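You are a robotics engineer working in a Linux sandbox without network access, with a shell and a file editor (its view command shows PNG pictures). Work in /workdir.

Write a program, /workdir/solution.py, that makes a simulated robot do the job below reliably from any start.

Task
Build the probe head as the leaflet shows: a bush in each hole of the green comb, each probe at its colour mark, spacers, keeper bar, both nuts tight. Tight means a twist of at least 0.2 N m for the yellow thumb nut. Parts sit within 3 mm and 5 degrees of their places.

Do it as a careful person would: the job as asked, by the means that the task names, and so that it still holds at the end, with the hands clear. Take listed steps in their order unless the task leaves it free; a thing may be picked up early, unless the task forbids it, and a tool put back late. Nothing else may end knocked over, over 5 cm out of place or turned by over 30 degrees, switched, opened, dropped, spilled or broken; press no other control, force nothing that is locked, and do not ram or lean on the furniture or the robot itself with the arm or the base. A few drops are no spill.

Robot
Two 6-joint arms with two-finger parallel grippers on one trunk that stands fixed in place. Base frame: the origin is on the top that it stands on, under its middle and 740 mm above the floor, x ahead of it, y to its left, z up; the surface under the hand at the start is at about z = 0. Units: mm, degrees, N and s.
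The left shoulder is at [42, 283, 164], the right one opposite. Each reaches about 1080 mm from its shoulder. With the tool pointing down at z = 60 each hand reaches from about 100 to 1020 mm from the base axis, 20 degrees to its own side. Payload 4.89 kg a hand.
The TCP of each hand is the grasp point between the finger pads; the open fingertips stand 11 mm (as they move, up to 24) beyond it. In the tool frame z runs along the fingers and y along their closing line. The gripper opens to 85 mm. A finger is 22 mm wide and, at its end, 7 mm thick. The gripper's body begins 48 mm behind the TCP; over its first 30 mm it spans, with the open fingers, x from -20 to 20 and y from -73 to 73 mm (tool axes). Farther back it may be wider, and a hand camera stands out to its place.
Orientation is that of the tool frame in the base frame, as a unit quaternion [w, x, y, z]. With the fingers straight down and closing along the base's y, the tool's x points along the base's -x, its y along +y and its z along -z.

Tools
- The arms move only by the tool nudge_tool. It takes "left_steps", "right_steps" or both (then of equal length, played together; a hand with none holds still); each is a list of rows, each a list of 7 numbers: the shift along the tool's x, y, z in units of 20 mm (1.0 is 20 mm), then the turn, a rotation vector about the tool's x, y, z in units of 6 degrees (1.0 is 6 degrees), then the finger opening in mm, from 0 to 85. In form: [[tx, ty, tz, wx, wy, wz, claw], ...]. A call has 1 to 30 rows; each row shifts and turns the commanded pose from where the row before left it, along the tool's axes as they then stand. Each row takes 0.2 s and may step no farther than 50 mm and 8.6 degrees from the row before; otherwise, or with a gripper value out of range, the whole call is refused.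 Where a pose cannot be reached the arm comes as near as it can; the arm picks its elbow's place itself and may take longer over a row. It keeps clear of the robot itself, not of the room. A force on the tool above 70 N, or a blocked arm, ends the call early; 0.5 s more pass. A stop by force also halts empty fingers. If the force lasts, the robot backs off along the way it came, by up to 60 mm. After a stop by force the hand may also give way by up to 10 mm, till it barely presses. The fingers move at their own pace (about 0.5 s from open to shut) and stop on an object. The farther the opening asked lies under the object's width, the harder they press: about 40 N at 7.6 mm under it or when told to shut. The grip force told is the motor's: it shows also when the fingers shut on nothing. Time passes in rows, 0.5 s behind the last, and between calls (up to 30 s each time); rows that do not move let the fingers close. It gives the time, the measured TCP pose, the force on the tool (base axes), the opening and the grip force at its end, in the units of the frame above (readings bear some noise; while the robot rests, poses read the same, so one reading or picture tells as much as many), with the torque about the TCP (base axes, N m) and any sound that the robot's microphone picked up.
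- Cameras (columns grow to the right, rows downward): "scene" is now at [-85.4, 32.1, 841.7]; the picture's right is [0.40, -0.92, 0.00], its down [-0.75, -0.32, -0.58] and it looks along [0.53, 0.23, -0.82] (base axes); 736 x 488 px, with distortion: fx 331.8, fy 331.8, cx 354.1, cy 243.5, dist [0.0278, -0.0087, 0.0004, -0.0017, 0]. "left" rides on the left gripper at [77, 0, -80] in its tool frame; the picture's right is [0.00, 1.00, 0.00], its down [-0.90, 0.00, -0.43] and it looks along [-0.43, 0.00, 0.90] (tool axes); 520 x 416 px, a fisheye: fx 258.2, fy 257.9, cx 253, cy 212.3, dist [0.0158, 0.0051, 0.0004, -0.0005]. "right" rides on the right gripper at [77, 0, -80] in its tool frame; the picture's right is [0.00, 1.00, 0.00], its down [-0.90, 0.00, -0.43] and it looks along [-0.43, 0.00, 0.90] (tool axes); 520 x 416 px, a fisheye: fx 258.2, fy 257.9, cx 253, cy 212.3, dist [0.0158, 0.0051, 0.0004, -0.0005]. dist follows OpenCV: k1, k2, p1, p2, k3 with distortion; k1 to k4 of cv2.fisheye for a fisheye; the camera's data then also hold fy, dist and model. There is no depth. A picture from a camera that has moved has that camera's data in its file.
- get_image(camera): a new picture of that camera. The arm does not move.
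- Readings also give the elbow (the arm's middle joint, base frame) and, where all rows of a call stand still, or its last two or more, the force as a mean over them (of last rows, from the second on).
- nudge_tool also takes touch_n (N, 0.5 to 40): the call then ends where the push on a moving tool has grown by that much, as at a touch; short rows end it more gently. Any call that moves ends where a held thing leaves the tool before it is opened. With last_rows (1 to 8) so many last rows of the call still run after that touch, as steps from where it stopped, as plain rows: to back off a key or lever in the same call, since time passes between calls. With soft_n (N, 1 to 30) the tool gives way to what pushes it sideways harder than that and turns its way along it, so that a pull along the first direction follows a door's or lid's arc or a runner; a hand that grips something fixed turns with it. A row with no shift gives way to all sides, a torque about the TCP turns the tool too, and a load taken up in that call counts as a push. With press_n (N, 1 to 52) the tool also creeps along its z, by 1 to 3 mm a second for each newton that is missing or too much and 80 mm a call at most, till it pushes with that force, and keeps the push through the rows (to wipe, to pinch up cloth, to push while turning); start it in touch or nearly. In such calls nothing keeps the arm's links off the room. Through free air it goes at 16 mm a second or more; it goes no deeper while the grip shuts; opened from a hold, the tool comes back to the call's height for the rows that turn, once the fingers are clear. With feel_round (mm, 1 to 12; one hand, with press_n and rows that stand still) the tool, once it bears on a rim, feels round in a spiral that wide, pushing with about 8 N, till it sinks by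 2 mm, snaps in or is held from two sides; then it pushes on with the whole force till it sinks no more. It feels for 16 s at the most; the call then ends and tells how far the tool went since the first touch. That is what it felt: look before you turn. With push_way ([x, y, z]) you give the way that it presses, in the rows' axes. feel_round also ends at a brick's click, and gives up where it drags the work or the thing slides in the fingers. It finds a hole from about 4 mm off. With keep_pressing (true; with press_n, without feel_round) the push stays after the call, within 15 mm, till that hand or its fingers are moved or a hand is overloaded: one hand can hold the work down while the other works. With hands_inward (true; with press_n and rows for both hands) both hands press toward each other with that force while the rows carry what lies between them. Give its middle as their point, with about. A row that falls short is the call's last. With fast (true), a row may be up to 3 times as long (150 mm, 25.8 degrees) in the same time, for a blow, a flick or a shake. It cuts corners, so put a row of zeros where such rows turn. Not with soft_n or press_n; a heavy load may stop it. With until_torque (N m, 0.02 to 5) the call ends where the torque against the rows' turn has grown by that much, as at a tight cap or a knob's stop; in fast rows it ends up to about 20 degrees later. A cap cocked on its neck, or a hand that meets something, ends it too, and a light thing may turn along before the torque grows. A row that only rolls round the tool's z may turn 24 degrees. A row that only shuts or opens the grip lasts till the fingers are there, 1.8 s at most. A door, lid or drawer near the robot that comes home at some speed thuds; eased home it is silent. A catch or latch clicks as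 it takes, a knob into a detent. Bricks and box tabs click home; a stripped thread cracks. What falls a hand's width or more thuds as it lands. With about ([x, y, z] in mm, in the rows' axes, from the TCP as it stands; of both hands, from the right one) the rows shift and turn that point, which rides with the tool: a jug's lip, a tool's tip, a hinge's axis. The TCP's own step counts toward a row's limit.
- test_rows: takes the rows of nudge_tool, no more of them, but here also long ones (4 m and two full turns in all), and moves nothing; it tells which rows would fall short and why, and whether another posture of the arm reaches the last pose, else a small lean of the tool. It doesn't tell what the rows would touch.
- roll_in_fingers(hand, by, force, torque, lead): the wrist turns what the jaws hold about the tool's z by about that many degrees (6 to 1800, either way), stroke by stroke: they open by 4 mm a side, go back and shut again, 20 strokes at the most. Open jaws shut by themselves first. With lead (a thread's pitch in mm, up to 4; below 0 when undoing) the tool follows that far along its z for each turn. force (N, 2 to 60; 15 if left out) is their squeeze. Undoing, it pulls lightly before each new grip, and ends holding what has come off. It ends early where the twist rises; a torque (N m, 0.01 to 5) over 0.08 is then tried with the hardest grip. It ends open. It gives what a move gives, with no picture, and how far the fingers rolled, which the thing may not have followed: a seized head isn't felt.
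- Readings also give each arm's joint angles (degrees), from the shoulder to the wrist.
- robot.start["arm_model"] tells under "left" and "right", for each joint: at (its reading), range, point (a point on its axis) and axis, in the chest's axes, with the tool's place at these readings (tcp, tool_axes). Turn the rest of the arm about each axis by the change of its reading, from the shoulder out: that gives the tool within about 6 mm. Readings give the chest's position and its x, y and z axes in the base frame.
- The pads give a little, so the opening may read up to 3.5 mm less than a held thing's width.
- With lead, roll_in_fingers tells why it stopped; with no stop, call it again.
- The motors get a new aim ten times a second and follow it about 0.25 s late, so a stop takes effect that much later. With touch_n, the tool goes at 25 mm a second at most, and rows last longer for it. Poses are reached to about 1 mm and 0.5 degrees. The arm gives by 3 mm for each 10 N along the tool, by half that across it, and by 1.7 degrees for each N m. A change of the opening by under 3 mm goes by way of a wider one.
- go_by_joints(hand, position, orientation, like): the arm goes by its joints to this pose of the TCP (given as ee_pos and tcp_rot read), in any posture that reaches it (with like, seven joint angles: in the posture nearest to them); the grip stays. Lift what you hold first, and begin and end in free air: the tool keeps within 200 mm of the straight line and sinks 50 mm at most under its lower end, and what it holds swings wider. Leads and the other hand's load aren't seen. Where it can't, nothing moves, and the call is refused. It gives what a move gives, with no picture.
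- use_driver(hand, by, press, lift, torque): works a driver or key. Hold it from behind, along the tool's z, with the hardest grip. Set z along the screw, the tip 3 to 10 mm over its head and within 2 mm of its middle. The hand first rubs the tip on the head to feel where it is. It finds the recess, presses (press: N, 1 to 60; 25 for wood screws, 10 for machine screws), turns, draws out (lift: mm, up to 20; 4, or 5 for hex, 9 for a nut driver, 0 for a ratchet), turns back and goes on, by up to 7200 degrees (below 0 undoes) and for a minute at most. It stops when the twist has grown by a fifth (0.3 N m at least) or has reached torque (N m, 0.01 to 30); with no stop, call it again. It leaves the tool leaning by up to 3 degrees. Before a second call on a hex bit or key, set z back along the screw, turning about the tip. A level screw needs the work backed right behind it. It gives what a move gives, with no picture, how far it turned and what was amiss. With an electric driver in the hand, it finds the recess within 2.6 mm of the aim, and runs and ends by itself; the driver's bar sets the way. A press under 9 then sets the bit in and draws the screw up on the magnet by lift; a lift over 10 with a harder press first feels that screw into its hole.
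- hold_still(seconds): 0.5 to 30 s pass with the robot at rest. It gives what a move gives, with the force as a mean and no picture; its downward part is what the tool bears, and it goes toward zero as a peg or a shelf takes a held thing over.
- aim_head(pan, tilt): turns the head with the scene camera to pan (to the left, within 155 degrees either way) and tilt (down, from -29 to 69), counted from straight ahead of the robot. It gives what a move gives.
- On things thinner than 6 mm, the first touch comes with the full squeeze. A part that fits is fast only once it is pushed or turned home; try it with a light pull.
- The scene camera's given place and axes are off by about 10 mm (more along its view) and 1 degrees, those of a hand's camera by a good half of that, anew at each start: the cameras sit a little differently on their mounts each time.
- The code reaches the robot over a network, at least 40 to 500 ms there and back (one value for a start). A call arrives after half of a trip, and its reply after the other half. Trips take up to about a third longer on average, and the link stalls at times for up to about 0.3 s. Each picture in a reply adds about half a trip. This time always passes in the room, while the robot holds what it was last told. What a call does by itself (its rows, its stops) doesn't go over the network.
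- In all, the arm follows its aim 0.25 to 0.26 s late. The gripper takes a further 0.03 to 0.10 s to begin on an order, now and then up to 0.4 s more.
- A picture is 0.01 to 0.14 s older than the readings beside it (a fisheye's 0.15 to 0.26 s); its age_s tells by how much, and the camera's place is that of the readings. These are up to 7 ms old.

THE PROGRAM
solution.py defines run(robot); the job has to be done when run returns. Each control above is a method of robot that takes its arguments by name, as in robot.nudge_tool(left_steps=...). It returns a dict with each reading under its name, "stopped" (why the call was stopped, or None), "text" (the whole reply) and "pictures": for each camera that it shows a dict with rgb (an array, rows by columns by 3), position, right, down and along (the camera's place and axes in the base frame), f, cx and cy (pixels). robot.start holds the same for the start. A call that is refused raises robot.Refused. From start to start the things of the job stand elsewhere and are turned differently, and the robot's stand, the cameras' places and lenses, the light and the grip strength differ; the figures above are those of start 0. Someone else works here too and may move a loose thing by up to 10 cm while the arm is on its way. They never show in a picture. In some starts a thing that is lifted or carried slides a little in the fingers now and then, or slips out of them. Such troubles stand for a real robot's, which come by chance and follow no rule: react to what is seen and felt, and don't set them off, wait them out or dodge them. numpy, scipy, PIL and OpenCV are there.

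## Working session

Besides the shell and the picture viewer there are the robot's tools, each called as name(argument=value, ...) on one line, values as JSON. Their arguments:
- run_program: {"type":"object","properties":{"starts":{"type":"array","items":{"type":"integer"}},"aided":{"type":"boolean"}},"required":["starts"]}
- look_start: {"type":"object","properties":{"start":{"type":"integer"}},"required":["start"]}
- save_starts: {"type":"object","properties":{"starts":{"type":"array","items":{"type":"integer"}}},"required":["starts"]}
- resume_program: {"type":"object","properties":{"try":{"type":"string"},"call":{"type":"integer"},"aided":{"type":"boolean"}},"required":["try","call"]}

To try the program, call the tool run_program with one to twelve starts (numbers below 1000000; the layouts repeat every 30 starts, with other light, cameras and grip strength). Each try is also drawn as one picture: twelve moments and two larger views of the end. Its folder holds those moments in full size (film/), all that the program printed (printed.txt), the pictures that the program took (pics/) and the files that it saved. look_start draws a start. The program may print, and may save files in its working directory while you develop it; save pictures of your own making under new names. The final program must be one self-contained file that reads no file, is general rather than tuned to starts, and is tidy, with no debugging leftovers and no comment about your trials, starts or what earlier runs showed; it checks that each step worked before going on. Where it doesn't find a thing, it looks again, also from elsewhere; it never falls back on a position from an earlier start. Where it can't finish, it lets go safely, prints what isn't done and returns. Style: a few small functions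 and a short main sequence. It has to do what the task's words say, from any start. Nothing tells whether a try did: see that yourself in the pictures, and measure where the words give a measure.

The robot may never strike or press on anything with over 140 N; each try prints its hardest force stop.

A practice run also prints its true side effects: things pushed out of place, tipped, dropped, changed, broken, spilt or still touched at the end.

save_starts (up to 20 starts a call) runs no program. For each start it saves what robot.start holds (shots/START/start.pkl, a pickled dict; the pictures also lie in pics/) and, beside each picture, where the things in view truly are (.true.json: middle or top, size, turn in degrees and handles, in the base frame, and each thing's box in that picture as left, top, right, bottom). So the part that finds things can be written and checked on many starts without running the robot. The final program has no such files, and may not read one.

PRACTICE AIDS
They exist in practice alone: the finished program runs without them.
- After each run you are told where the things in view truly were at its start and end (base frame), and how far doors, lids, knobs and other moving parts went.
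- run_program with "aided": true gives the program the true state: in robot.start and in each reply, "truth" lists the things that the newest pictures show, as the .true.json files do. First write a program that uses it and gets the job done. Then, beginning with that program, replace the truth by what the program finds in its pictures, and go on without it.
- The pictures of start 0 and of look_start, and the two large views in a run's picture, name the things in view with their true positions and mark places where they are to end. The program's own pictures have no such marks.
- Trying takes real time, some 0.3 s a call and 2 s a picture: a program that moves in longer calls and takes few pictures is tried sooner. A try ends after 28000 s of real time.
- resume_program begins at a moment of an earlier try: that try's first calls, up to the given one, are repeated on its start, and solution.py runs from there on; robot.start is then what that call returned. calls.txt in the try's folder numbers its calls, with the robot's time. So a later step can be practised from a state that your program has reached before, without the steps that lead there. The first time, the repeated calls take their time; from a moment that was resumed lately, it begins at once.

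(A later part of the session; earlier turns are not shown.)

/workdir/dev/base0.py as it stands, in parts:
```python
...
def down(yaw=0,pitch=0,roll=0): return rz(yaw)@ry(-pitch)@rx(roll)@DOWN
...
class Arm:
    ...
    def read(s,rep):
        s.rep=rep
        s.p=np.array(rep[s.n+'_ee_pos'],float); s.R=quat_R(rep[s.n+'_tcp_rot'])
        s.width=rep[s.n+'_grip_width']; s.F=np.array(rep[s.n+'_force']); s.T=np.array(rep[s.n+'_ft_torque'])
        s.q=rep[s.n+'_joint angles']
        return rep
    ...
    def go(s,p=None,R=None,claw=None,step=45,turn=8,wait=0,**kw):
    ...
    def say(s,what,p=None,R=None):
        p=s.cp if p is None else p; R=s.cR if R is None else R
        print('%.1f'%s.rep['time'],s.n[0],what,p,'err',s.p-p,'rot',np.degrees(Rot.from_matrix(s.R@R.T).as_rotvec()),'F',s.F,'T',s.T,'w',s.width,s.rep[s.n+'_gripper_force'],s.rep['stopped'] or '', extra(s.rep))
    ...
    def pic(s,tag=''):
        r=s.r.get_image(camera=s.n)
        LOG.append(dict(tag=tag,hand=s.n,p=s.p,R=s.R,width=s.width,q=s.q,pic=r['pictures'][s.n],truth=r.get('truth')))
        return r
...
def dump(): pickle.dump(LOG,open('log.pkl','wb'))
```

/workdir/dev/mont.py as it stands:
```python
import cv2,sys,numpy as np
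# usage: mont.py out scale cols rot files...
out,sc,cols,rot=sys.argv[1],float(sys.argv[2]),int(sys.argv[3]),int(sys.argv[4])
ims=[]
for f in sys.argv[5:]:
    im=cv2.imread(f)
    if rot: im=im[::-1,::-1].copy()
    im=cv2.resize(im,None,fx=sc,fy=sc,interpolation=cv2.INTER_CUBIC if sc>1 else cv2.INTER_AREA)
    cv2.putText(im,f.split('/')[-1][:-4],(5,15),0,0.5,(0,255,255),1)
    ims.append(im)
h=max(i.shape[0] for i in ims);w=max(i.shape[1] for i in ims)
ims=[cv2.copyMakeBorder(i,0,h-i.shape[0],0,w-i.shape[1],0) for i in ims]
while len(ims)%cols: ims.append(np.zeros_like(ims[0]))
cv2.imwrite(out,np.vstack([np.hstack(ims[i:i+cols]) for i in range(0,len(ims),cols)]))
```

```bash
cd /workdir; cat > dev/cam.py <<'E'
import numpy as np, cv2, pickle
from scipy.spatial.transform import Rotation as Rot
np.set_printoptions(precision=2,suppress=True,linewidth=200)
class Cam:
    def __init__(s,pic,fix=np.zeros(6)):
        s.pic=pic
        R=np.array([pic['right'],pic['down'],pic['along']],float).T
        u,_,vt=np.linalg.svd(R); R=u@vt
        s.p=np.array(pic['position'],float)+R@fix[:3]; s.R=R@Rot.from_rotvec(np.radians(fix[3:6])).as_matrix()
        s.f=np.array([pic['f'],pic['fy']]); s.c=np.array([pic['cx'],pic['cy']]); s.k=np.array(pic['dist'],float)
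        if len(fix)>6: s.f=s.f*(1+fix[6]/100); s.c=s.c+fix[7:9]
    def project(s,P):
        q=(np.asarray(P,float)-s.p)@s.R
        r=np.hypot(q[...,0],q[...,1])+1e-9; t=np.arctan2(r,q[...,2]); t2=t*t; k=s.k
        d=t*(1+t2*(k[0]+t2*(k[1]+t2*(k[2]+t2*k[3]))))
        return q[...,:2]*(d/r)[...,None]*s.f+s.c
    def rays(s,uv):
        m=(np.asarray(uv,float)-s.c)/s.f; d=np.linalg.norm(m,axis=-1)+1e-12; t=d.copy(); k=s.k
        for _ in range(6):
            t2=t*t; t=d/(1+t2*(k[0]+t2*(k[1]+t2*(k[2]+t2*k[3]))))
        return np.concatenate([m*(np.sin(t)/d)[...,None],np.cos(t)[...,None]],-1)@s.R.T
    def at(s,uv,z):
        r=s.rays(uv); return s.p+r*((z-s.p[2])/r[...,2])[...,None]
E
cat > dev/ba.py <<'E'
import sys; sys.path.insert(0,'dev')
from cam import *
from scipy.optimize import least_squares
log=pickle.load(open(sys.argv[1],'rb'))
for hand in ('right','left'):
    L=[l for l in log if l['hand']==hand]
    if not L: continue
    print('cam in tool')
    print(np.array([np.r_[l['R'].T@(l['pic']['position']-l['p']), np.degrees(Rot.from_matrix(l['R'].T@Cam(l['pic']).R).as_rotvec())] for l in L[:6]]))
    sift=cv2.SIFT_create(contrastThreshold=0.02,enable_precise_upscale=True)
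    F=[]
    for l in L:
        g=cv2.cvtColor(l['pic']['rgb'],cv2.COLOR_RGB2GRAY)
        k,d=sift.detectAndCompute(g,None); F.append((np.array([p.pt for p in k]),d))
    cams=[Cam(l['pic']) for l in L]
    M=[]
    bf=cv2.BFMatcher()
    def epi(a,b,ra,rb):
        t=b.p-a.p; n=np.cross(t,ra); n/=np.linalg.norm(n,axis=1,keepdims=True); return (n*rb).sum(1)*258
    for i in range(len(L)):
        for j in range(i):
            m=[a for a,b in bf.knnMatch(F[i][1],F[j][1],k=2) if a.distance<0.7*b.distance]
            if not m: continue
            a=F[i][0][[x.queryIdx for x in m]]; b=F[j][0][[x.trainIdx for x in m]]
            ok=(np.abs(epi(cams[i],cams[j],cams[i].rays(a),cams[j].rays(b)))<15)&(np.linalg.norm(a-b,axis=1)>3)
            if ok.sum(): M.append((i,j,a[ok],b[ok]))
    print(hand,sum(len(m[2]) for m in M))
    def res(x):
        cs=[Cam(l['pic'],x) for l in L]
        return np.concatenate([epi(cs[i],cs[j],cs[i].rays(a),cs[j].rays(b)) for i,j,a,b in M])
    for n in (6,9):
        x=np.zeros(n)
        for sc in (3,1,0.4): x=least_squares(res,x,loss='cauchy',f_scale=sc).x
        print(x,np.median(np.abs(res(x))))
E
python3 dev/ba.py runs/003_start7/log.pkl; P=runs/003_start7/pics; python3 dev/mont.py /tmp/a.png 1.5 2 1 $(ls $P/*right.png | sed -n '5p;6p;12p;13p;16p;18p')
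```

```text
cam in tool
[[ 77.3    0.1  -80.3  -20.07 -20.12  88.36]
 [ 76.89   0.04 -80.08 -19.94 -20.2   88.42]
 [ 77.16  -0.23 -80.13 -19.81 -20.05  88.47]
 [ 77.16  -0.25 -79.93 -19.83 -20.04  88.33]
 [ 76.78  -0.3  -79.8  -19.89 -19.99  88.32]
 [ 77.47  -0.27 -80.24 -19.88 -19.88  88.5 ]]
right 3651
[ 1.58  7.95 -5.07  0.25 -0.42  0.57] 0.44274450624200834
[ 1.5   7.86 -5.83  0.27 -0.57  0.57  0.3  -0.76 -0.12] 0.42798003758272396
cam in tool
[[ 77.5    0.6  -79.6  -20.02 -20.13  88.37]
 [ 76.62   0.94 -79.8  -19.92 -20.19  88.4 ]
 [ 77.59   0.12 -79.67 -20.12 -19.96  88.4 ]
 [ 77.14   0.8  -79.75 -19.95 -20.12  88.45]
 [ 77.54   0.64 -79.46 -19.92 -20.09  88.35]
 [ 77.89  -0.67 -79.41 -20.19 -19.97  88.41]]
left 620
[-0.52 -1.65 -4.31 -0.33  0.18 -0.07] 0.6733685569459162
[-0.53 -0.76 -7.09 -0.1   0.29 -0.06  0.48  0.37 -0.85] 0.6386161080812539
```

View /tmp/a.png

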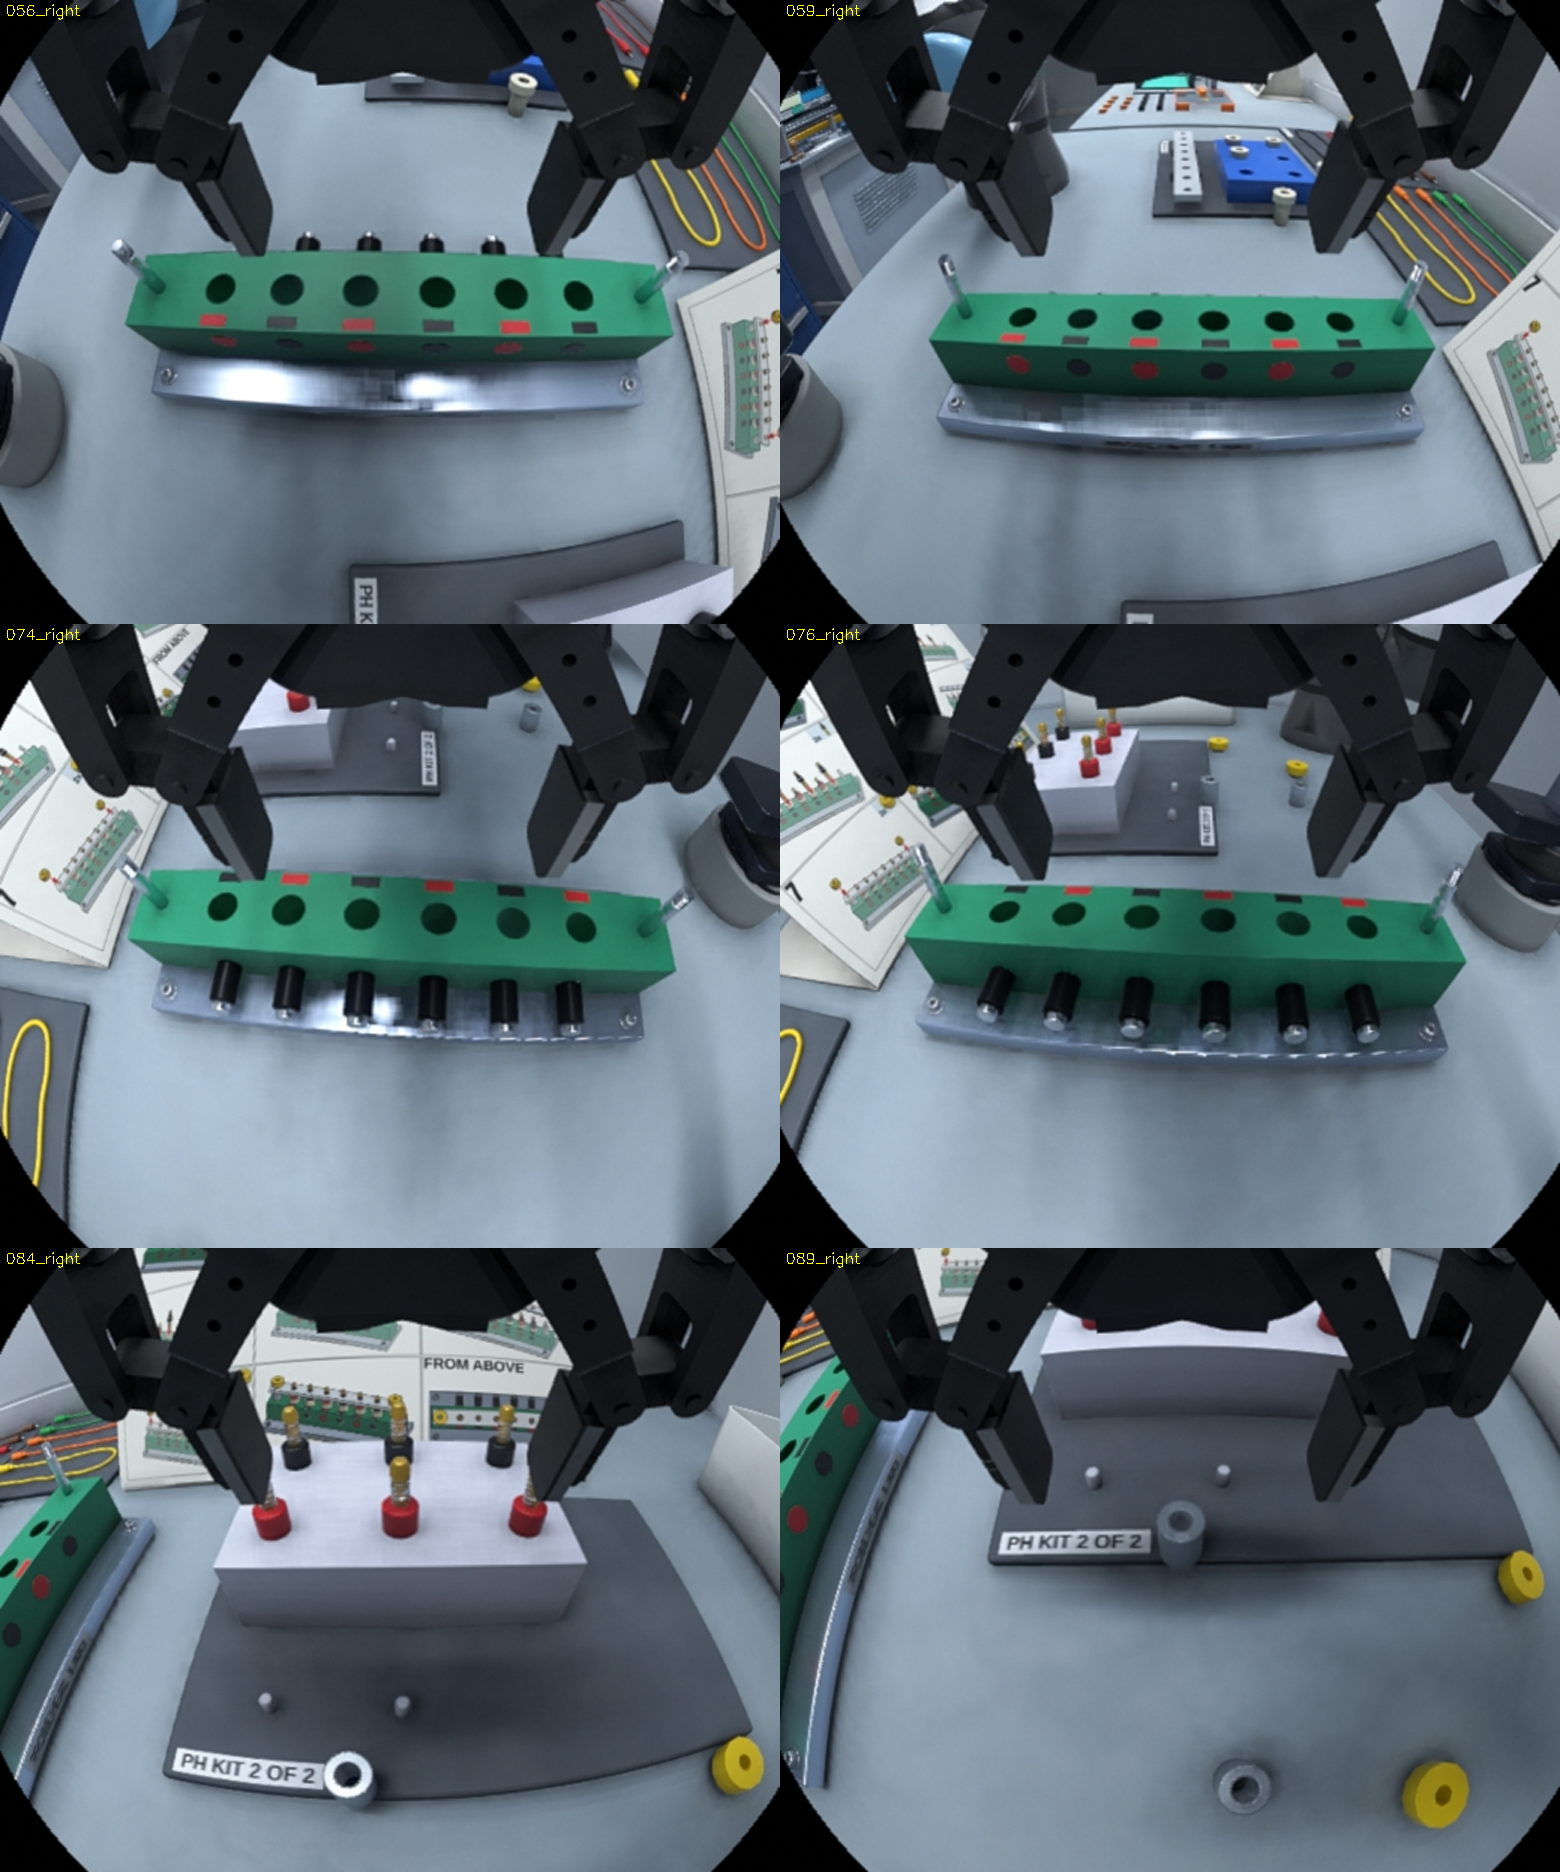

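```bash
cd /workdir; cat > dev/combfit.py <<'E'
import sys; sys.path.insert(0,'dev')
from cam import *
from scipy.optimize import least_squares
log=pickle.load(open('runs/003_start7/log.pkl','rb'))
L=[l for l in log if l['tag']=='comb']
def rz(a): return Rot.from_euler('z',a,degrees=True).as_matrix()
def model(d):
    pitch,r,zt,hl,hw,my,mw,ml=d
    P=[];T=[]
    a=np.linspace(0,2*np.pi,24,endpoint=False); o=np.ones_like(a)
    for i in range(6):
        x=(i-2.5)*pitch
        P.append(np.c_[x+r*np.cos(a),r*np.sin(a),zt*o]); T.append(np.c_[-np.sin(a),np.cos(a),0*o])
        for s in (-1,1):
            P.append([[x+s*ml,my,zt]]);T.append([[0,1,0]])
            P.append([[x+k,my+s*mw,zt] for k in (-4,0,4)]);T.append([[1,0,0]]*3)
    for s in (-1,1):
        xs=np.linspace(-135,135,28)
        P.append([[x,s*hw,zt] for x in xs]);T.append([[1,0,0]]*28)
        P.append([[s*hl,y,zt] for y in np.linspace(-17,17,8)]);T.append([[0,1,0]]*8)
    return np.vstack(P),np.vstack(T).astype(float)
def edges(img,uv,n,reach):
    t=np.arange(-reach-1,reach+1.01,0.5)
    g=(uv[:,None]+n[:,None]*t[None,:,None]).astype(np.float32)
    pr=cv2.remap(img,g[...,0],g[...,1],cv2.INTER_CUBIC)
    d=np.linalg.norm(pr[:,2:]-pr[:,:-2],axis=2); t=t[1:-1]
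    k=np.argmax((d*np.exp(-0.5*(t/reach)**2))[:,1:-1],1)+1; i=np.arange(len(k))
    a,b,c=d[i,k-1],d[i,k],d[i,k+1]
    ok=(b>=a)&(b>=c)&(b>6)
    return t[k]+0.25*(a-c)/np.minimum(a-2*b+c,-1e-6),ok
def world(x):
    P,T=model(x[9:17]); R=rz(x[8]); return P@R.T+[x[6],x[7],0],T@R.T
x=np.r_[1.58,7.95,-5.07,0.25,-0.42,0.57,286,76,-2, 36,8.5,60,144,22,-17.5,3,7]
c=Cam(L[3]['pic'],x[:6])
for z in (55,60,65): print(z,c.at(np.array([[520-220/1.5,416-289/1.5],[520-579/1.5,416-296/1.5],[520-128/1.5,416-324/1.5],[520-672/1.5,416-335/1.5],[520-147/1.5,416-256/1.5]]),z)[:,:2].ravel())
def fit(x,views,free,reaches):
  for reach in reaches:
    P,T=world(x); obs=[]
    for l in views:
        c=Cam(l['pic'],x[:6]); uv=c.project(P); t=c.project(P+0.1*T)-uv; t/=np.linalg.norm(t,axis=1,keepdims=True); n=np.c_[-t[:,1],t[:,0]]
        off,ok=edges(l['pic']['rgb'].astype(np.float32),uv,n,reach)
        obs.append((uv+n*off[:,None],n,ok))
    def res(y):
        z=x.copy(); z[free]=y
        P,_=world(z)
        return np.concatenate([((Cam(l['pic'],z[:6]).project(P)-o[0])*o[1]).sum(1)[o[2]] for l,o in zip(views,obs)])
    r=least_squares(res,x[free],loss='cauchy',f_scale=reach/6); x=x.copy(); x[free]=r.x
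  return x,np.median(np.abs(r.fun))
x,m=fit(x,L,np.arange(17),(6,6,4,3,2,2)); print(x,m)
for l in L:
    y,m=fit(x,[l],np.arange(6),(2,2)); y2,m2=fit(x,[l],np.arange(3),(2,2)); print(y[:6]-x[:6],'%.2f'%m,y2[:3]-x[:3],'%.2f'%m2, Cam(l['pic']).R.T@(l['p']+l['R']@[77.1,0,-80.1]-l['pic']['position']))
im=L[3]['pic']['rgb'][...,::-1]; im=cv2.resize(im,None,fx=3,fy=3,interpolation=cv2.INTER_CUBIC)
for u in Cam(L[3]['pic'],x[:6]).project(world(x)[0]): cv2.circle(im,tuple(np.round((u+.5)*3-.5).astype(int)),1,(0,255,255),-1)
cv2.imwrite('/tmp/a.png',im[450:850])
E
python3 dev/combfit.py
```

```text
55 [195.53  80.78 377.43  74.2  141.07  61.29 431.39  50.67 140.68 104.09]
60 [198.28  78.07 374.57  71.69 145.49  59.19 426.87  48.9  145.12 100.66]
65 [201.03  75.37 371.71  69.19 149.92  57.09 422.35  47.12 149.56  97.24]
[  1.46   7.45  -4.18   0.16  -0.38   0.5  286.97  76.33  -2.06  35.9    8.29  56.04 145.34  21.86 -18.05   3.68   7.04] 0.1673448650749085
[-4.19  0.05  0.43  0.04  1.02  0.44] 0.15 [ 0.15 -0.09  0.39] 0.15 [-0.1   0.09  0.27]
[-2.18 -2.52 -0.17 -0.56  0.55  0.22] 0.13 [ 0.14 -0.24  0.03] 0.14 [-0.04 -0.18 -0.11]
[-0.32 -1.73 -0.08 -0.45  0.1   0.02] 0.10 [0.1  0.11 0.13] 0.11 [0.23 0.04 0.05]
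[-0.46  0.8  -0.28  0.28  0.1   0.04] 0.13 [-0.09 -0.07 -0.2 ] 0.14 [ 0.25  0.13 -0.13]
[-0.28 -0.62 -0.68 -0.2   0.06  0.09] 0.16 [ 0.    0.11 -0.69] 0.16 [ 0.3  -0.16 -0.41]
[ 0.23 -1.94 -0.3  -0.51 -0.05 -0.11] 0.09 [ 0.05  0.21 -0.23] 0.10 [0.27 0.28 0.29]
[-0.07  0.39  0.04  0.16 -0.    0.01] 0.11 [-0.07 -0.18  0.01] 0.12 [ 0.25  0.11 -0.02]
[-1.08 -0.06 -0.26 -0.09  0.24  0.07] 0.09 [-0.19  0.23 -0.29] 0.11 [-0.32 -0.01 -0.13]
[-0.12 -0.13  0.38 -0.03  0.05 -0.01] 0.15 [ 0.06 -0.02  0.41] 0.15 [-0.02 -0.19  0.19]
[-0.28  0.22  0.07  0.1   0.01  0.05] 0.14 [-0.23 -0.21  0.05] 0.14 [-0.54  0.12  0.15]
[ 0.44  0.33  0.07  0.13 -0.13 -0.05] 0.13 [-0.04 -0.07  0.14] 0.14 [-0.45  0.19  0.19]
[ 0.27 -0.51  0.21 -0.17 -0.07 -0.03] 0.15 [0.03 0.02 0.19] 0.15 [-0.51  0.26  0.11]
[ 0.64  0.96 -0.02  0.26 -0.14 -0.01] 0.12 [ 0.12  0.13 -0.  ] 0.13 [0.03 0.07 0.07]
```

View /tmp/a.png

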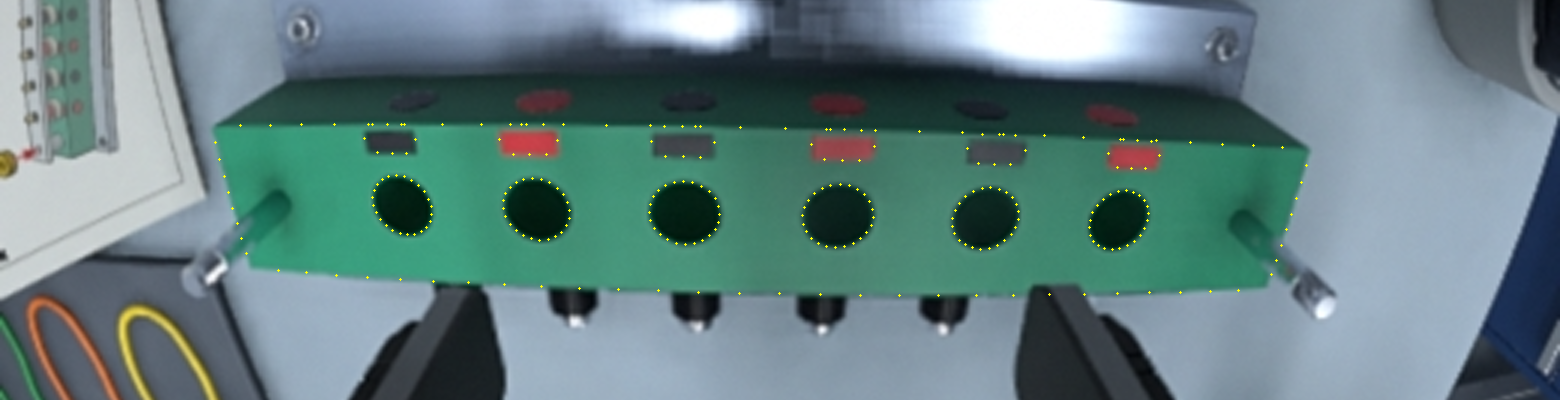

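```bash
cd /workdir && cat dev/base0.py > solution.py; cat >> solution.py <<'E'

C=np.array([286.5,76.3,0]); YAW=-2.06
def at(x,z): return C+rz(YAW)@[x,0,z]
def pick(A,p,z,yaw,opening,grip,tag):
    A.go([A.cp[0],A.cp[1],190])
    A.go([p[0],p[1],190],down(yaw),claw=opening)
    A.go([p[0],p[1],z+25],wait=1)
    if tag: A.pic(tag+'_pre')
    A.go([p[0],p[1],z],step=10)
    A.go(claw=grip)
    A.go([p[0],p[1],z+50],step=15)
    A.go([p[0],p[1],190],wait=1)
    if tag: A.pic(tag+'_held')
def put(A,x,z0,z1,yaw,opening,tag,off=(0,0,0),force=20,feel=False):
    A.go(at(x,190),down(yaw))
    A.go(at(x,z0+5)+off,wait=1)
    if tag: A.pic(tag+'_over')
    if feel:
        A.read(A.r.nudge_tool(**{A.n+'_steps':[[0,0,0,0,0,0,A.claw]]*2},press_n=force,feel_round=4)); A.say('feel'); A.cp,A.cR=A.p.copy(),A.R.copy()
    else:
        A.go(at(x,z1-6)+off,step=3,touch_n=6)
        for i in range(3):
            A.go(A.cp-[0,0,3],step=3,wait=2)
            if A.F[2]>force or A.F[2]<-force: break
    if tag: A.pic(tag+'_in')
    A.go(claw=opening)
    A.go(at(x,z1+50),step=15)
def run(robot):
  try:
    L=Arm(robot,'left'); Rr=Arm(robot,'right')
    B=[(368,475,29),(368,415,29),(428,475,29),(400,296,19),(484,400,19),(490,325,19)]
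    for i,b in enumerate(B):
        tag='bush%d'%i if i in(0,3) else ''
        pick(L,b,b[2]+34.5,0,45,0,tag)
        put(L,(i-2.5)*36,109.5,81.5,YAW,40,tag,off=[(0,0,0),(0,0,0),(0,1,0),(0,0,0),(0,2.5,0),(0,0,0)][i],feel=i in(1,4))
    L.go(at(0,150),down(YAW-90),wait=1); r=L.pic('bushes'); print([t['centre'] for t in r['truth'] if 'bush' in t['name']])
    L.go([400,330,250],down(0))
    for k,(i,p) in enumerate(zip((0,2,4,1,3,5),[(368,-105),(368,-165),(368,-225),(428,-105),(428,-165),(428,-225)])):
        tag='probe%d'%i if k in (0,3) else ''
        pick(Rr,p,80,0,36,0,tag)
        put(Rr,(i-2.5)*36,136,92,YAW,32,tag,feel=k in (1,),force=10)
    Rr.go(at(0,170),down(YAW+90),wait=1); r=Rr.pic('probes'); print([t['centre'] for t in r['truth'] if 'probe' in t['name']])
  finally: dump()
E
```

```text
(no output)
```

run_program(starts=[7,37], aided=true)

```text
start 7: the program ran to its end; ended at 303 s after 187 calls; force stops 0; side effects: none; picture: runs/004_start7/film.png
truly, at the start (base frame, mm): green probe comb middle [286.0, 76.0, 49.0], turned -2.0 degrees; insulating bush middle [368.0, 475.0, 29.0], turned -90.0 degrees; red contact probe middle [368.0, -105.0, 50.0], turned -90.0 degrees; insulating bush middle [368.0, 415.0, 29.0], turned -90.0 degrees; black contact probe middle [428.0, -105.0, 50.0], turned -90.0 degrees; insulating bush middle [400.0, 296.0, 19.0], turned -141.0 degrees; red contact probe middle [368.0, -165.0, 50.0], turned -90.0 degrees; insulating bush middle [428.0, 475.0, 29.0], turned -90.0 degrees; black contact probe middle [428.0, -165.0, 50.0], turned -90.0 degrees; insulating bush middle [484.0, 400.0, 19.0], turned 50.0 degrees; red contact probe middle [368.0, -225.0, 50.0], turned -90.0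 degrees; insulating bush middle [490.0, 325.0, 19.0], turned 46.0 degrees; black contact probe middle [428.0, -225.0, 50.0], turned -90.0 degrees; keeper bar middle [298.0, 455.0, 22.0], turned -90.0 degrees; steel spacer middle [263.0, -145.0, 20.0], turned 180.0 degrees; steel spacer middle [168.0, -165.0, 12.0], turned -78.0 degrees
truly, at the end (base frame, mm): green probe comb middle [286.0, 76.0, 49.0], turned -2.0 degrees; insulating bush middle [197.0, 80.0, 47.0], turned -98.0 degrees; red contact probe middle [197.0, 80.0, 62.0], turned -92.0 degrees; insulating bush middle [233.0, 78.0, 47.0], turned -92.0 degrees; black contact probe middle [233.0, 78.0, 62.0], turned -92.0 degrees; insulating bush middle [305.0, 76.0, 47.0], turned -147.0 degrees; red contact probe middle [267.0, 76.0, 62.0], turned -89.0 degrees; insulating bush middle [268.0, 76.0, 47.0], turned -70.0 degrees; black contact probe middle [305.0, 76.0, 62.0], turned -92.0 degrees; insulating bush middle [341.0, 75.0, 47.0], turned 49.0 degrees; red contact probe middle [341.0, 75.0, 62.0], turned -92.0 degrees; insulating bush middle [376.0, 73.0, 47.0], turned 44.0 degrees; black contact probe middle [376.0, 73.0, 62.0], turned -92.0 degrees; keeper bar middle [298.0, 455.0, 22.0], turned -90.0 degrees; steel spacer middle [263.0, -145.0, 20.0], turned 180.0 degrees; steel spacer middle [168.0, -165.0, 12.0], turned -78.0 degrees
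 
273.9 r go [304.5  76.2  86.7] err [0.1 0.  5.9] rot [0. 0. 0.] F [-0.1  0.   0.4] T [-0.02  0.    0.01] w 31.7 0.1  
275.4 r go [304.49  75.65 142.  ] err [-0.09 -0.65  0.4 ] rot [0. 0. 0.] F [-0.5 -0.3  0.5] T [ 0.03  0.03 -0.01] w 31.7 0.0  
276.6 r go [304.49  75.65 190.  ] err [0.41 0.05 0.5 ] rot [0. 0. 0.] F [-0.2 -0.7 -0.2] T [ 0.02 -0.01 -0.02] w 31.7 0.1  
278.9 r go [ 428. -225.  190.] err [ 1.   1.  -0.6] rot [ 0.    0.34 -0.11] F [ 0.  -0.7  0.1] T [ 0.02 -0.04  0.  ] w 36.8 0.1  
280.1 r go [ 428. -225.  105.] err [ 0.4  0.9 -0.9] rot [-0.34  0.23 -0.11] F [-0.7 -0.4  0.3] T [ 0.03  0.01 -0.01] w 36.5 0.0  
281.4 r go [ 428. -225.   80.] err [0.6 0.1 0.6] rot [-0.34  0.23 -0.11] F [-0.6 -0.4  0.4] T [-0.04  0.    0.02] w 36.5 0.0  
282.6 r go [ 428. -225.   80.] err [0.5 0.  0.8] rot [-0.34  0.23 -0.11] F [-0.3  0.4  0.1] T [0.02 0.02 0.01] w 16.8 30.2  
284.1 r go [ 428. -225.  130.] err [-0.2  0.1  1.4] rot [-0.34  0.23 -0.11] F [0.2 1.2 0.2] T [ 0.02  0.02 -0.02] w 16.8 29.9  
285.4 r go [ 428. -225.  190.] err [0.9 0.  1.1] rot [-0.34  0.23 -0.11] F [-0.3 -0.2 -0.3] T [ 0.03  0.01 -0.04] w 16.8 30.0  
287.6 r go [376.44  73.06 190.  ] err [-0.54 -0.36 -1.2 ] rot [-0.23  0.   -0.  ] F [-0.4  0.  -0.5] T [-0.02  0.   -0.02] w 16.8 29.3  
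288.9 r go [376.44  73.06 141.  ] err [-0.04 -0.46 -0.1 ] rot [-0.23 -0.11 -0.  ] F [0.  0.4 0.6] T [-0.02 -0.03  0.01] w 16.8 30.0  
293.4 r go [376.44  73.06  86.  ] err [ 0.36 -0.26  6.8 ] rot [-0.35 -0.11 -0.  ] F [-0.2  0.3  1. ] T [ 0.   -0.01 -0.04] w 16.8 29.7 stopped in row 19 (right hand): the force on the tool changed by as much as was asked; the commanded pose now lies on the row's line, as far along as the tool got 
294.7 r go [376.8  72.8  89.8] err [0.1 0.1 2.9] rot [ 0.12  0.11 -0.  ] F [-0.4 -1.4  6. ] T [0.01 0.04 0.06] w 16.8 30.0  
296.0 r go [376.8  72.8  86.8] err [0.  0.2 5.9] rot [ 0.11 -0.12  0.  ] F [-0.2 -1.  12. ] T [-0.04  0.04  0.  ] w 16.8 29.7  
297.6 r go [376.8  72.8  86.8] err [-0.1  0.1  5.9] rot [0.   0.11 0.11] F [-0.4 -0.2 -0.9] T [ 0.01 -0.03  0.01] w 31.5 0.1  
299.1 r go [376.44  73.06 142.  ] err [-0.74  0.24  0.4 ] rot [ 0.11 -0.    0.11] F [-0.2 -0.8 -0.1] T [ 0.04 -0.02  0.01] w 31.5 0.1  
302.4 r go [286.5  76.3 170. ] err [-0.9 -1.   0. ] rot [-0.16  0.    0.12] F [-0.4  0.5 -0.2] T [0.01 0.   0.01] w 31.5 0.1  
[[286.0, 76.0, 49.0], [197.0, 80.0, 62.0], [233.0, 78.0, 62.0], [267.0, 76.0, 62.0], [305.0, 76.0, 62.0], [341.0, 75.0, 62.0], [376.0, 73.0, 62.0]]

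start 37: the program ran to its end; ended at 275 s after 187 calls; force stops 0; side effects: none; picture: runs/004_start37/film.png
truly, at the start (base frame, mm): green probe comb middle [286.0, 76.0, 49.0], turned -2.0 degrees; insulating bush middle [368.0, 475.0, 29.0], turned -90.0 degrees; red contact probe middle [368.0, -105.0, 50.0], turned -90.0 degrees; insulating bush middle [368.0, 415.0, 29.0], turned -90.0 degrees; black contact probe middle [428.0, -105.0, 50.0], turned -90.0 degrees; insulating bush middle [400.0, 296.0, 19.0], turned -141.0 degrees; red contact probe middle [368.0, -165.0, 50.0], turned -90.0 degrees; insulating bush middle [428.0, 475.0, 29.0], turned -90.0 degrees; black contact probe middle [428.0, -165.0, 50.0], turned -90.0 degrees; insulating bush middle [484.0, 400.0, 19.0], turned 50.0 degrees; red contact probe middle [368.0, -225.0, 50.0], turned -90.0 degrees; insulating bush middle [490.0, 325.0, 19.0], turned 46.0 degrees; black contact probe middle [428.0, -225.0, 50.0], turned -90.0 degrees; keeper bar middle [298.0, 455.0, 22.0], turned -90.0 degrees; steel spacer middle [263.0, -145.0, 20.0], turned 180.0 degrees; steel spacer middle [168.0, -165.0, 12.0], turned -78.0 degrees
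truly, at the end (base frame, mm): green probe comb middle [286.0, 78.0, 49.0], turned -3.0 degrees; insulating bush middle [197.0, 82.0, 47.0], turned -91.0 degrees; red contact probe middle [183.0, 160.0, 14.0], turned 168.0 degrees; insulating bush middle [232.0, 80.0, 47.0], turned -98.0 degrees; black contact probe middle [232.0, 80.0, 62.0], turned -105.0 degrees; insulating bush middle [305.0, 77.0, 47.0], turned -148.0 degrees; red contact probe middle [269.0, 78.0, 62.0], turned -92.0 degrees; insulating bush middle [269.0, 78.0, 47.0], turned -92.0 degrees; black contact probe middle [305.0, 77.0, 62.0], turned -91.0 degrees; insulating bush middle [340.0, 75.0, 47.0], turned 51.0 degrees; red contact probe middle [331.0, -8.0, 8.0], turned 82.0 degrees; insulating bush middle [377.0, 73.0, 47.0], turned 48.0 degrees; black contact probe middle [377.0, 73.0, 62.0], turned -80.0 degrees; keeper bar middle [298.0, 455.0, 22.0], turned -90.0 degrees; steel spacer middle [263.0, -145.0, 20.0], turned 180.0 degrees; steel spacer middle [168.0, -165.0, 12.0], turned -78.0 degrees
76.9  84.1] err [-0.1  0.   5.9] rot [0. 0. 0.] F [-0.4 -0.4  0.2] T [-0.03  0.01 -0.02] w 31.9 0.2  
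249.8 r go [304.49  75.65 142.  ] err [-1.19 -0.05  0.4 ] rot [-0.   -0.11 -0.  ] F [ 0.8  0.  -0.9] T [0.01 0.01 0.  ] w 31.9 0.0  
250.8 r go [304.49  75.65 190.  ] err [-1.89  0.35  2.  ] rot [ 0.11 -0.12 -0.  ] F [-0.7  0.6  0. ] T [-0.04 -0.02 -0.04] w 31.9 0.0  
253.0 r go [ 428. -225.  190.] err [-1.3  0.4  1.2] rot [ 0.34 -0.23 -0.11] F [-0.2 -0.1  0.2] T [ 0.01 -0.03  0.  ] w 36.3 0.1  
254.2 r go [ 428. -225.  105.] err [-3.5 -2.9  0.7] rot [ 0.   -0.23 -0.11] F [-0.5 -0.5 -0.6] T [ 0.   -0.01  0.05] w 36.3 0.0  
255.4 r go [ 428. -225.   80.] err [-1.5 -1.3  0.7] rot [ 0.   -0.23 -0.11] F [ 0.3  0.  -0.5] T [ 0.   -0.03  0.01] w 36.3 0.1  
256.4 r go [ 428. -225.   80.] err [-1.3 -0.3  1.1] rot [ 0.34 -0.34  0.  ] F [0.4 2.9 0.5] T [0.08 0.   0.03] w 16.8 31.1  
257.8 r go [ 428. -225.  130.] err [0.9 0.1 0.3] rot [ 0.   -0.34 -0.11] F [-0.9  0.9 -1. ] T [ 0.   -0.01  0.  ] w 16.8 30.2  
259.0 r go [ 428. -225.  190.] err [1.1 1.9 0.8] rot [ 0.   -0.23 -0.11] F [ 0.1 -0.2  0.1] T [0.   0.02 0.01] w 16.8 30.6  
261.2 r go [376.44  73.06 190.  ] err [-3.74  4.54  2.1 ] rot [ 0.23 -0.   -0.  ] F [-0.5 -0.4 -0.8] T [0.01 0.02 0.  ] w 16.8 30.7  
262.4 r go [376.44  73.06 141.  ] err [-0.34  1.44  0.8 ] rot [ 0.11 -0.12  0.11] F [ 0.8  0.  -0.6] T [-0.03  0.03 -0.02] w 16.8 30.9  
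266.8 r go [376.44  73.06  86.  ] err [-0.44 -0.46  7.2 ] rot [ 0.11 -0.    0.11] F [-0.6 -0.1  0.1] T [ 0.04 -0.02  0.01] w 16.4 30.9 stopped in row 19 (right hand): the force on the tool changed by as much as was asked; the commanded pose now lies on the row's line, as far along as the tool got 
268.0 r go [376.   72.6  90.2] err [0.  0.1 2.9] rot [-0.   -0.11 -0.  ] F [-1.7 -1.   5.6] T [ 0.01 -0.02  0.01] w 16.4 30.4  
269.2 r go [376.   72.6  87.2] err [-0.2  0.3  5.7] rot [-0.   -0.23 -0.  ] F [-4.1 -1.5 11.8] T [-0.03 -0.02 -0.04] w 16.4 30.7  
270.6 r go [376.   72.6  87.2] err [-0.1  0.2  5.7] rot [0. 0. 0.] F [-0.6 -0.1  0.5] T [-0.01  0.01  0.  ] w 32.5 0.1  
272.1 r go [376.44  73.06 142.  ] err [ 0.56 -1.16  0.  ] rot [-0.   -0.11 -0.  ] F [-0.7  0.  -0.4] T [-0.01  0.    0.01] w 32.5 0.1  
275.3 r go [286.5  76.3 170. ] err [-0.5 -0.1  1.7] rot [-0.01 -0.32 -0.05] F [-1.   0.1  0.4] T [0.02 0.01 0.01] w 32.5 0.1  
[[286.0, 78.0, 49.0], [183.0, 160.0, 14.0], [232.0, 80.0, 62.0], [269.0, 78.0, 62.0], [305.0, 77.0, 62.0], [331.0, -8.0, 8.0], [377.0, 73.0, 62.0]]
```

```bash
cd /workdir; ls -l --time-style=full-iso runs
```

```text
total 16
drwxr-xr-x 4 agent agent 4096 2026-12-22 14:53:02.723407404 +0000 002_start0
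drwxr-xr-x 4 agent agent 4096 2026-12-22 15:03:49.591378354 +0000 003_start7
drwxr-xr-x 4 agent agent 4096 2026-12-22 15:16:52.255343206 +0000 004_start37
drwxr-xr-x 4 agent agent 4096 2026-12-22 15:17:35.843341248 +0000 004_start7
```

```bash
cd /workdir; f(){ sed -e 's/rot \[[^]]*\]//' -e 's/  */ /g' -e 's/the force on the tool changed by as much as was asked; the commanded pose now lies on the row.s line, as far along as the tool got/TOUCH/' ; }; grep -E "stopped|feel|F \[[^]]* [0-9][0-9]\.[0-9]?\]" runs/004_start7/printed.txt | f | cut -c1-420 | head -24; echo; grep -E "stopped|feel" runs/004_start37/printed.txt | f | cut -c1-420; echo; grep " r go" runs/004_start37/printed.txt | f | sed -n 1,15p | cut -c1-200
```

```text
18.5 l go [196.56 79.54 75.5 ] err [ 0.44 -0.14 6.3 ] F [ 0.3 -0.3 0.6] T [0. 0.03 0.04] w 24.0 30.4 stopped in row 13 (left hand): TOUCH 
21.1 l go [197. 79.4 75.8] err [ 0.1 -0.2 5.9] F [-3.6 3.6 17.9] T [0.11 0.05 0.03] w 24.0 30.4 
22.4 l go [197. 79.4 72.8] err [ 0.1 -0.1 7.8] F [-4.3 4.7 24.2] T [ 0.15 0.1 -0.02] w 24.0 29.9 
48.6 l feel [232.53 78.24 114.5 ] err [ -1.93 0.86 -33.6 ] F [-0.6 0.2 1.7] T [-0.01 0. -0.02] w 23.9 29.5 stopped in row 2 (left hand): it sank and bears again, or is held from two sides; the commanded pose is now the measured one the left tool went since the first touch: [-1.0, 0.4, -0.1]
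69.5 l go [268.51 77.95 75.5 ] err [ 0.59 -0.05 4.8 ] F [ 0.7 -0.2 0.2] T [ 0.02 -0.01 0. ] w 22.6 29.9 stopped in row 13 (left hand): TOUCH 
72.1 l go [269.1 77.9 74.3] err [0. 0. 5.9] F [-4. 3.1 16.7] T [0.14 0.06 0.04] w 22.6 29.6 
73.4 l go [269.1 77.9 71.3] err [0. 0. 8.9] F [-5.1 5. 25.3] T [0.2 0.09 0.02] w 22.6 30.2 
94.2 l go [304.49 75.65 75.5 ] err [-0.29 0.05 6.2 ] F [-0.3 0.2 0.9] T [-0.01 -0.01 0.01] w 23.8 29.3 stopped in row 13 (left hand): TOUCH 
98.1 l go [304.2 75.7 72.7] err [ 0.2 -0.3 8. ] F [-3.8 3.5 23.7] T [0.09 0.12 0.06] w 23.8 30.1 
121.0 l feel [340.47 76.86 114.5 ] err [ -0.67 -2.16 -33.5 ] F [ 0.2 -0.4 -0.1] T [0. 0.02 0.02] w 24.2 30.1 stopped in row 2 (left hand): it sank and bears again, or is held from two sides; the commanded pose is now the measured one the left tool went since the first touch: [-0.9, -2.8, -28.4]
140.7 l go [376.44 73.06 75.5 ] err [-0.14 -0.46 6.3 ] F [ 1.3 -0.8 0.5] T [0.01 0.02 0. ] w 24.0 29.8 stopped in row 13 (left hand): TOUCH 
143.3 l go [376.3 72.6 75.8] err [ 0.1 -0.1 6. ] F [-4.2 2.2 15.1] T [ 0.05 0.13 -0.01] w 24.0 29.9 
144.6 l go [376.3 72.6 72.8] err [ 0.2 -0.1 8.6] F [-5. 4. 23.] T [0.11 0.12 0.01] w 24.0 29.7 
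173.3 r go [196.56 79.54 86. ] err [0.44 0.26 5.8 ] F [1.6 0.9 0.3] T [ 0.03 -0.01 0.01] w 16.7 29.4 stopped in row 19 (right hand): TOUCH 
175.9 r go [197. 79.8 85.8] err [0.1 0.1 5.9] F [-2.2 -1.5 14.8] T [-0.02 0.07 -0.04] w 16.7 29.2 
202.1 r feel [268.51 76.95 141. ] err [ -2.41 -1.15 -49.3 ] F [-0.4 0.1 1.8] T [ 0.01 0.03 -0.02] w 16.7 29.9 stopped in row 2 (right hand): it sank and bears again, or is held from two sides; the commanded pose is now the measured one the right tool went since the first touch: [-2.6, -0.7, 0.3]
222.6 r go [340.47 74.36 86. ] err [-0.47 -0.06 6.7 ] F [-0.6 -1.1 -0.1] T [0.03 0.02 0.01] w 16.8 29.3 stopped in row 19 (right hand): TOUCH 
225.2 r go [340. 74.3 86.7] err [0.1 0.3 5.9] F [-3. -4.3 15.2] T [-0.11 0.04 -0.03] w 16.8 29.4 
246.2 r go [232.53 78.24 86. ] err [ 0.07 -0.34 5.9 ] F [0.4 0.1 0.3] T [-0.01 0.01 0. ] w 16.6 30.3 stopped in row 19 (right hand): TOUCH 
248.8 r go [232.6 77.9 85.9] err [0.2 0.3 5.9] F [-1.7 -3.6 16.2] T [-0.11 0.11 -0.02] w 16.6 29.5 
269.8 r go [304.49 75.65 86. ] err [0.01 0.55 6.7 ] F [-0.2 0. 0.5] T [ 0.02 0.01 -0.01] w 16.9 29.6 stopped in row 19 (right hand): TOUCH 
272.4 r go [304.5 76.2 86.7] err [0.1 0. 5.9] F [-2.4 -0.6 13.3] T [-0.03 0.08 0. ] w 16.9 29.4 
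293.4 r go [376.44 73.06 86. ] err [ 0.36 -0.26 6.8 ] F [-0.2 0.3 1. ] T [ 0. -0.01 -0.04] w 16.8 29.7 stopped in row 19 (right hand): TOUCH 

16.8 l go [196.56 79.54 75.5 ] err [-0.06 -0.24 30.6 ] F [ 0.6 1.5 -0.1] T [ 0.02 -0.04 -0.03] w 24.1 31.0 stopped in row 5 (left hand): TOUCH 
44.3 l feel [232.53 78.24 114.5 ] err [ -0.13 2.16 -34.2 ] F [-0.3 0.1 0. ] T [ 0. 0. -0.03] w 23.7 31.0 stopped in row 2 (left hand): it sank and bears again, or is held from two sides; the commanded pose is now the measured one the left tool went since the first touch: [1.2, 2.3, 0.2]
63.7 l go [268.51 77.95 75.5 ] err [1.29 0.15 5.4 ] F [0.3 0.7 0.6] T [0.05 0.01 0.01] w 24.2 30.7 stopped in row 13 (left hand): TOUCH 
86.5 l go [304.49 75.65 75.5 ] err [-2.29 0.75 7.9 ] F [-1.3 3.4 1.5] T [ 0.11 -0.01 -0.02] w 23.4 30.7 stopped in row 13 (left hand): TOUCH 
116.6 l feel [340.47 76.86 114.5 ] err [ 1.33 -2.16 -34.6 ] F [-0.8 0.2 2.1] T [-0.02 -0.03 0.01] w 23.6 31.1 stopped in row 2 (left hand): it sank and bears again, or is held from two sides; the commanded pose is now the measured one the left tool went since the first touch: [0.7, -0.7, -0.1]
134.6 l go [376.44 73.06 75.5 ] err [ 1.16 0.34 10. ] F [ 5.1 0.2 -0.3] T [ 0. -0.13 -0.03] w 23.8 30.5 stopped in row 12 (left hand): TOUCH 
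161.8 r go [196.56 79.54 86. ] err [-0.26 -0.74 51.4 ] F [-1. -0.1 0.2] T [ 0.01 0.01 -0.02] w 16.6 31.1 stopped in row 4 (right hand): TOUCH 
187.7 r feel [268.51 76.95 141. ] err [ -0.21 -0.35 -48.4 ] F [-0.3 0.8 1.6] T [ 0. 0.01 -0.02] w 16.6 30.2 stopped in row 2 (right hand): it sank and bears again, or is held from two sides; the commanded pose is now the measured one the right tool went since the first touch: [0.4, -2.6, 0.0]
204.2 r go [340.47 74.36 86. ] err [-0.87 1.74 50.6 ] F [-0.2 0.9 0.1] T [-0.01 0.01 -0.04] w 16.9 30.5 stopped in row 4 (right hand): TOUCH 
222.7 r go [232.53 78.24 86. ] err [ 0.97 -3.04 50.3 ] F [ 0.1 0.1 -0.2] T [ 0. -0.03 -0.02] w 16.7 30.8 stopped in row 4 (right hand): TOUCH 
244.5 r go [304.49 75.65 86. ] err [0.41 1.25 4.1 ] F [0.7 0.4 0.3] T [ 0. -0.02 -0.03] w 16.9 31.0 stopped in row 19 (right hand): TOUCH 
266.8 r go [376.44 73.06 86. ] err [-0.44 -0.46 7.2 ] F [-0.6 -0.1 0.1] T [ 0.04 -0.02 0.01] w 16.4 30.9 stopped in row 19 (right hand): TOUCH 

148.6 r go [ 527.8 -380.5 190. ] err [-0.4 0.5 -0.6] F [ 1.3 1.3 -0.1] T [-0.02 -0.03 -0.02] w 85.3 0.1 
150.8 r go [ 368. -105. 190.] err [-0.6 0.9 2.1] F [-0.5 -0.3 -0.8] T [-0.05 0. -0.01] w 35.9 0.1 
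152.0 r go [ 368. -105. 105.] err [-2.7 -0.9 2.8] F [-0.6 -0.2 0.1] T [-0.03 -0.05 0.01] w 35.9 0.0 
153.4 r go [ 368. -105. 80.] err [-1.7 1.2 1.3] F [-0.3 -0.8 -0.5] T [0.04 0.01 0. ] w 35.9 0.0 
154.4 r go [ 368. -105. 80.] err [-1.8 1.1 1.5] F [ 0.5 -0.1 1.1] T [ 0.02 0. -0.04] w 16.6 30.9 
155.8 r go [ 368. -105. 130.] err [-1.1 -0.2 0.2] F [ 0.7 0.1 -0.3] T [ 0.03 -0.01 0.03] w 16.6 30.7 
157.0 r go [ 368. -105. 190.] err [ 0. -0.3 -2. ] F [ 0.1 1.3 -0.1] T [0.05 0.02 0.01] w 16.6 30.9 
159.1 r go [196.56 79.54 190. ] err [ 0.14 0.16 -0.4 ] F [-0.1 -0.2 0.3] T [-0.01 0.01 -0.03] w 16.6 30.6 
160.3 r go [196.56 79.54 141. ] err [-1.16 -1.64 1.7 ] F [ 0.1 0.4 -0.4] T [-0.01 0. 0.01] w 16.6 30.6 
161.8 r go [196.56 79.54 86. ] err [-0.26 -0.74 51.4 ] F [-1. -0.1 0.2] T [ 0.01 0.01 -0.02] w 16.6 31.1 stopped in row 4 (right hand): TOUCH 
163.0 r go [196.3 78.8 134.4] err [-0.1 1. 3.1] F [-0.1 -1.5 7.4] T [-0.16 0.02 -0.02] w 16.6 30.9 
164.2 r go [196.3 78.8 131.4] err [0.5 1.4 5.6] F [-0.6 -1.5 14. ] T [-0.16 0.01 0.02] w 17.3 30.9 
165.9 r go [196.3 78.8 131.4] err [0.5 1.4 5.7] F [0.1 0.1 0.2] T [-0.03 0.03 0. ] w 31.4 0.3 
166.7 r go [196.56 79.54 142. ] err [ 0.04 1.66 -0.6 ] F [0.4 0.6 0.8] T [ 0. -0.01 0.01] w 31.4 0.3 
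167.7 r go [196.56 79.54 190. ] err [ 1.24 0.16 -1.8 ] F [-0.4 -0.8 0.6] T [ 0.01 -0.02 0.01] w 31.4 0.1 
```

```bash
cd /workdir; P=runs/004_start37/pics; ls $P/*.png | xargs -n1 basename | tr '\n' ' '; cat > dev/crop.py <<'E'
import cv2,sys,numpy as np,pickle
# crop.py log out scale cols x0 y0 x1 y1 tags/idx...
log=pickle.load(open(sys.argv[1],'rb')); out=sys.argv[2]; sc=float(sys.argv[3]); cols=int(sys.argv[4]); x0,y0,x1,y1=map(int,sys.argv[5:9])
ims=[]
for t in sys.argv[9:]:
    for i,l in enumerate(log):
        if l['tag']==t or str(i)==t:
            im=l['pic']['rgb'][::-1,::-1,::-1][y0:y1,x0:x1]
            im=cv2.resize(im,None,fx=sc,fy=sc,interpolation=cv2.INTER_CUBIC)
            cv2.putText(im,'%d %s'%(i,l['tag']),(5,15),0,0.5,(0,255,255),1); ims.append(im)
while len(ims)%cols: ims.append(np.zeros_like(ims[0]))
cv2.imwrite(out,np.vstack([np.hstack(ims[i:i+cols]) for i in range(0,len(ims),cols)]))
E
python3 dev/crop.py runs/004_start37/log.pkl /tmp/a.png 2 4 160 30 360 260 bush0_pre bush0_held bush0_over bush0_in probe0_pre probe0_held probe0_over probe0_in probe1_pre probe1_held probe1_over probe1_in
```

```text
000_left.png 000_right.png 000_scene.png 005_left.png 011_left.png 014_left.png 020_left.png 062_left.png 068_left.png 072_left.png 078_left.png 116_left.png 122_right.png 128_right.png 131_right.png 136_right.png 172_right.png 177_right.png 181_right.png 185_right.png 221_right.png 
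```

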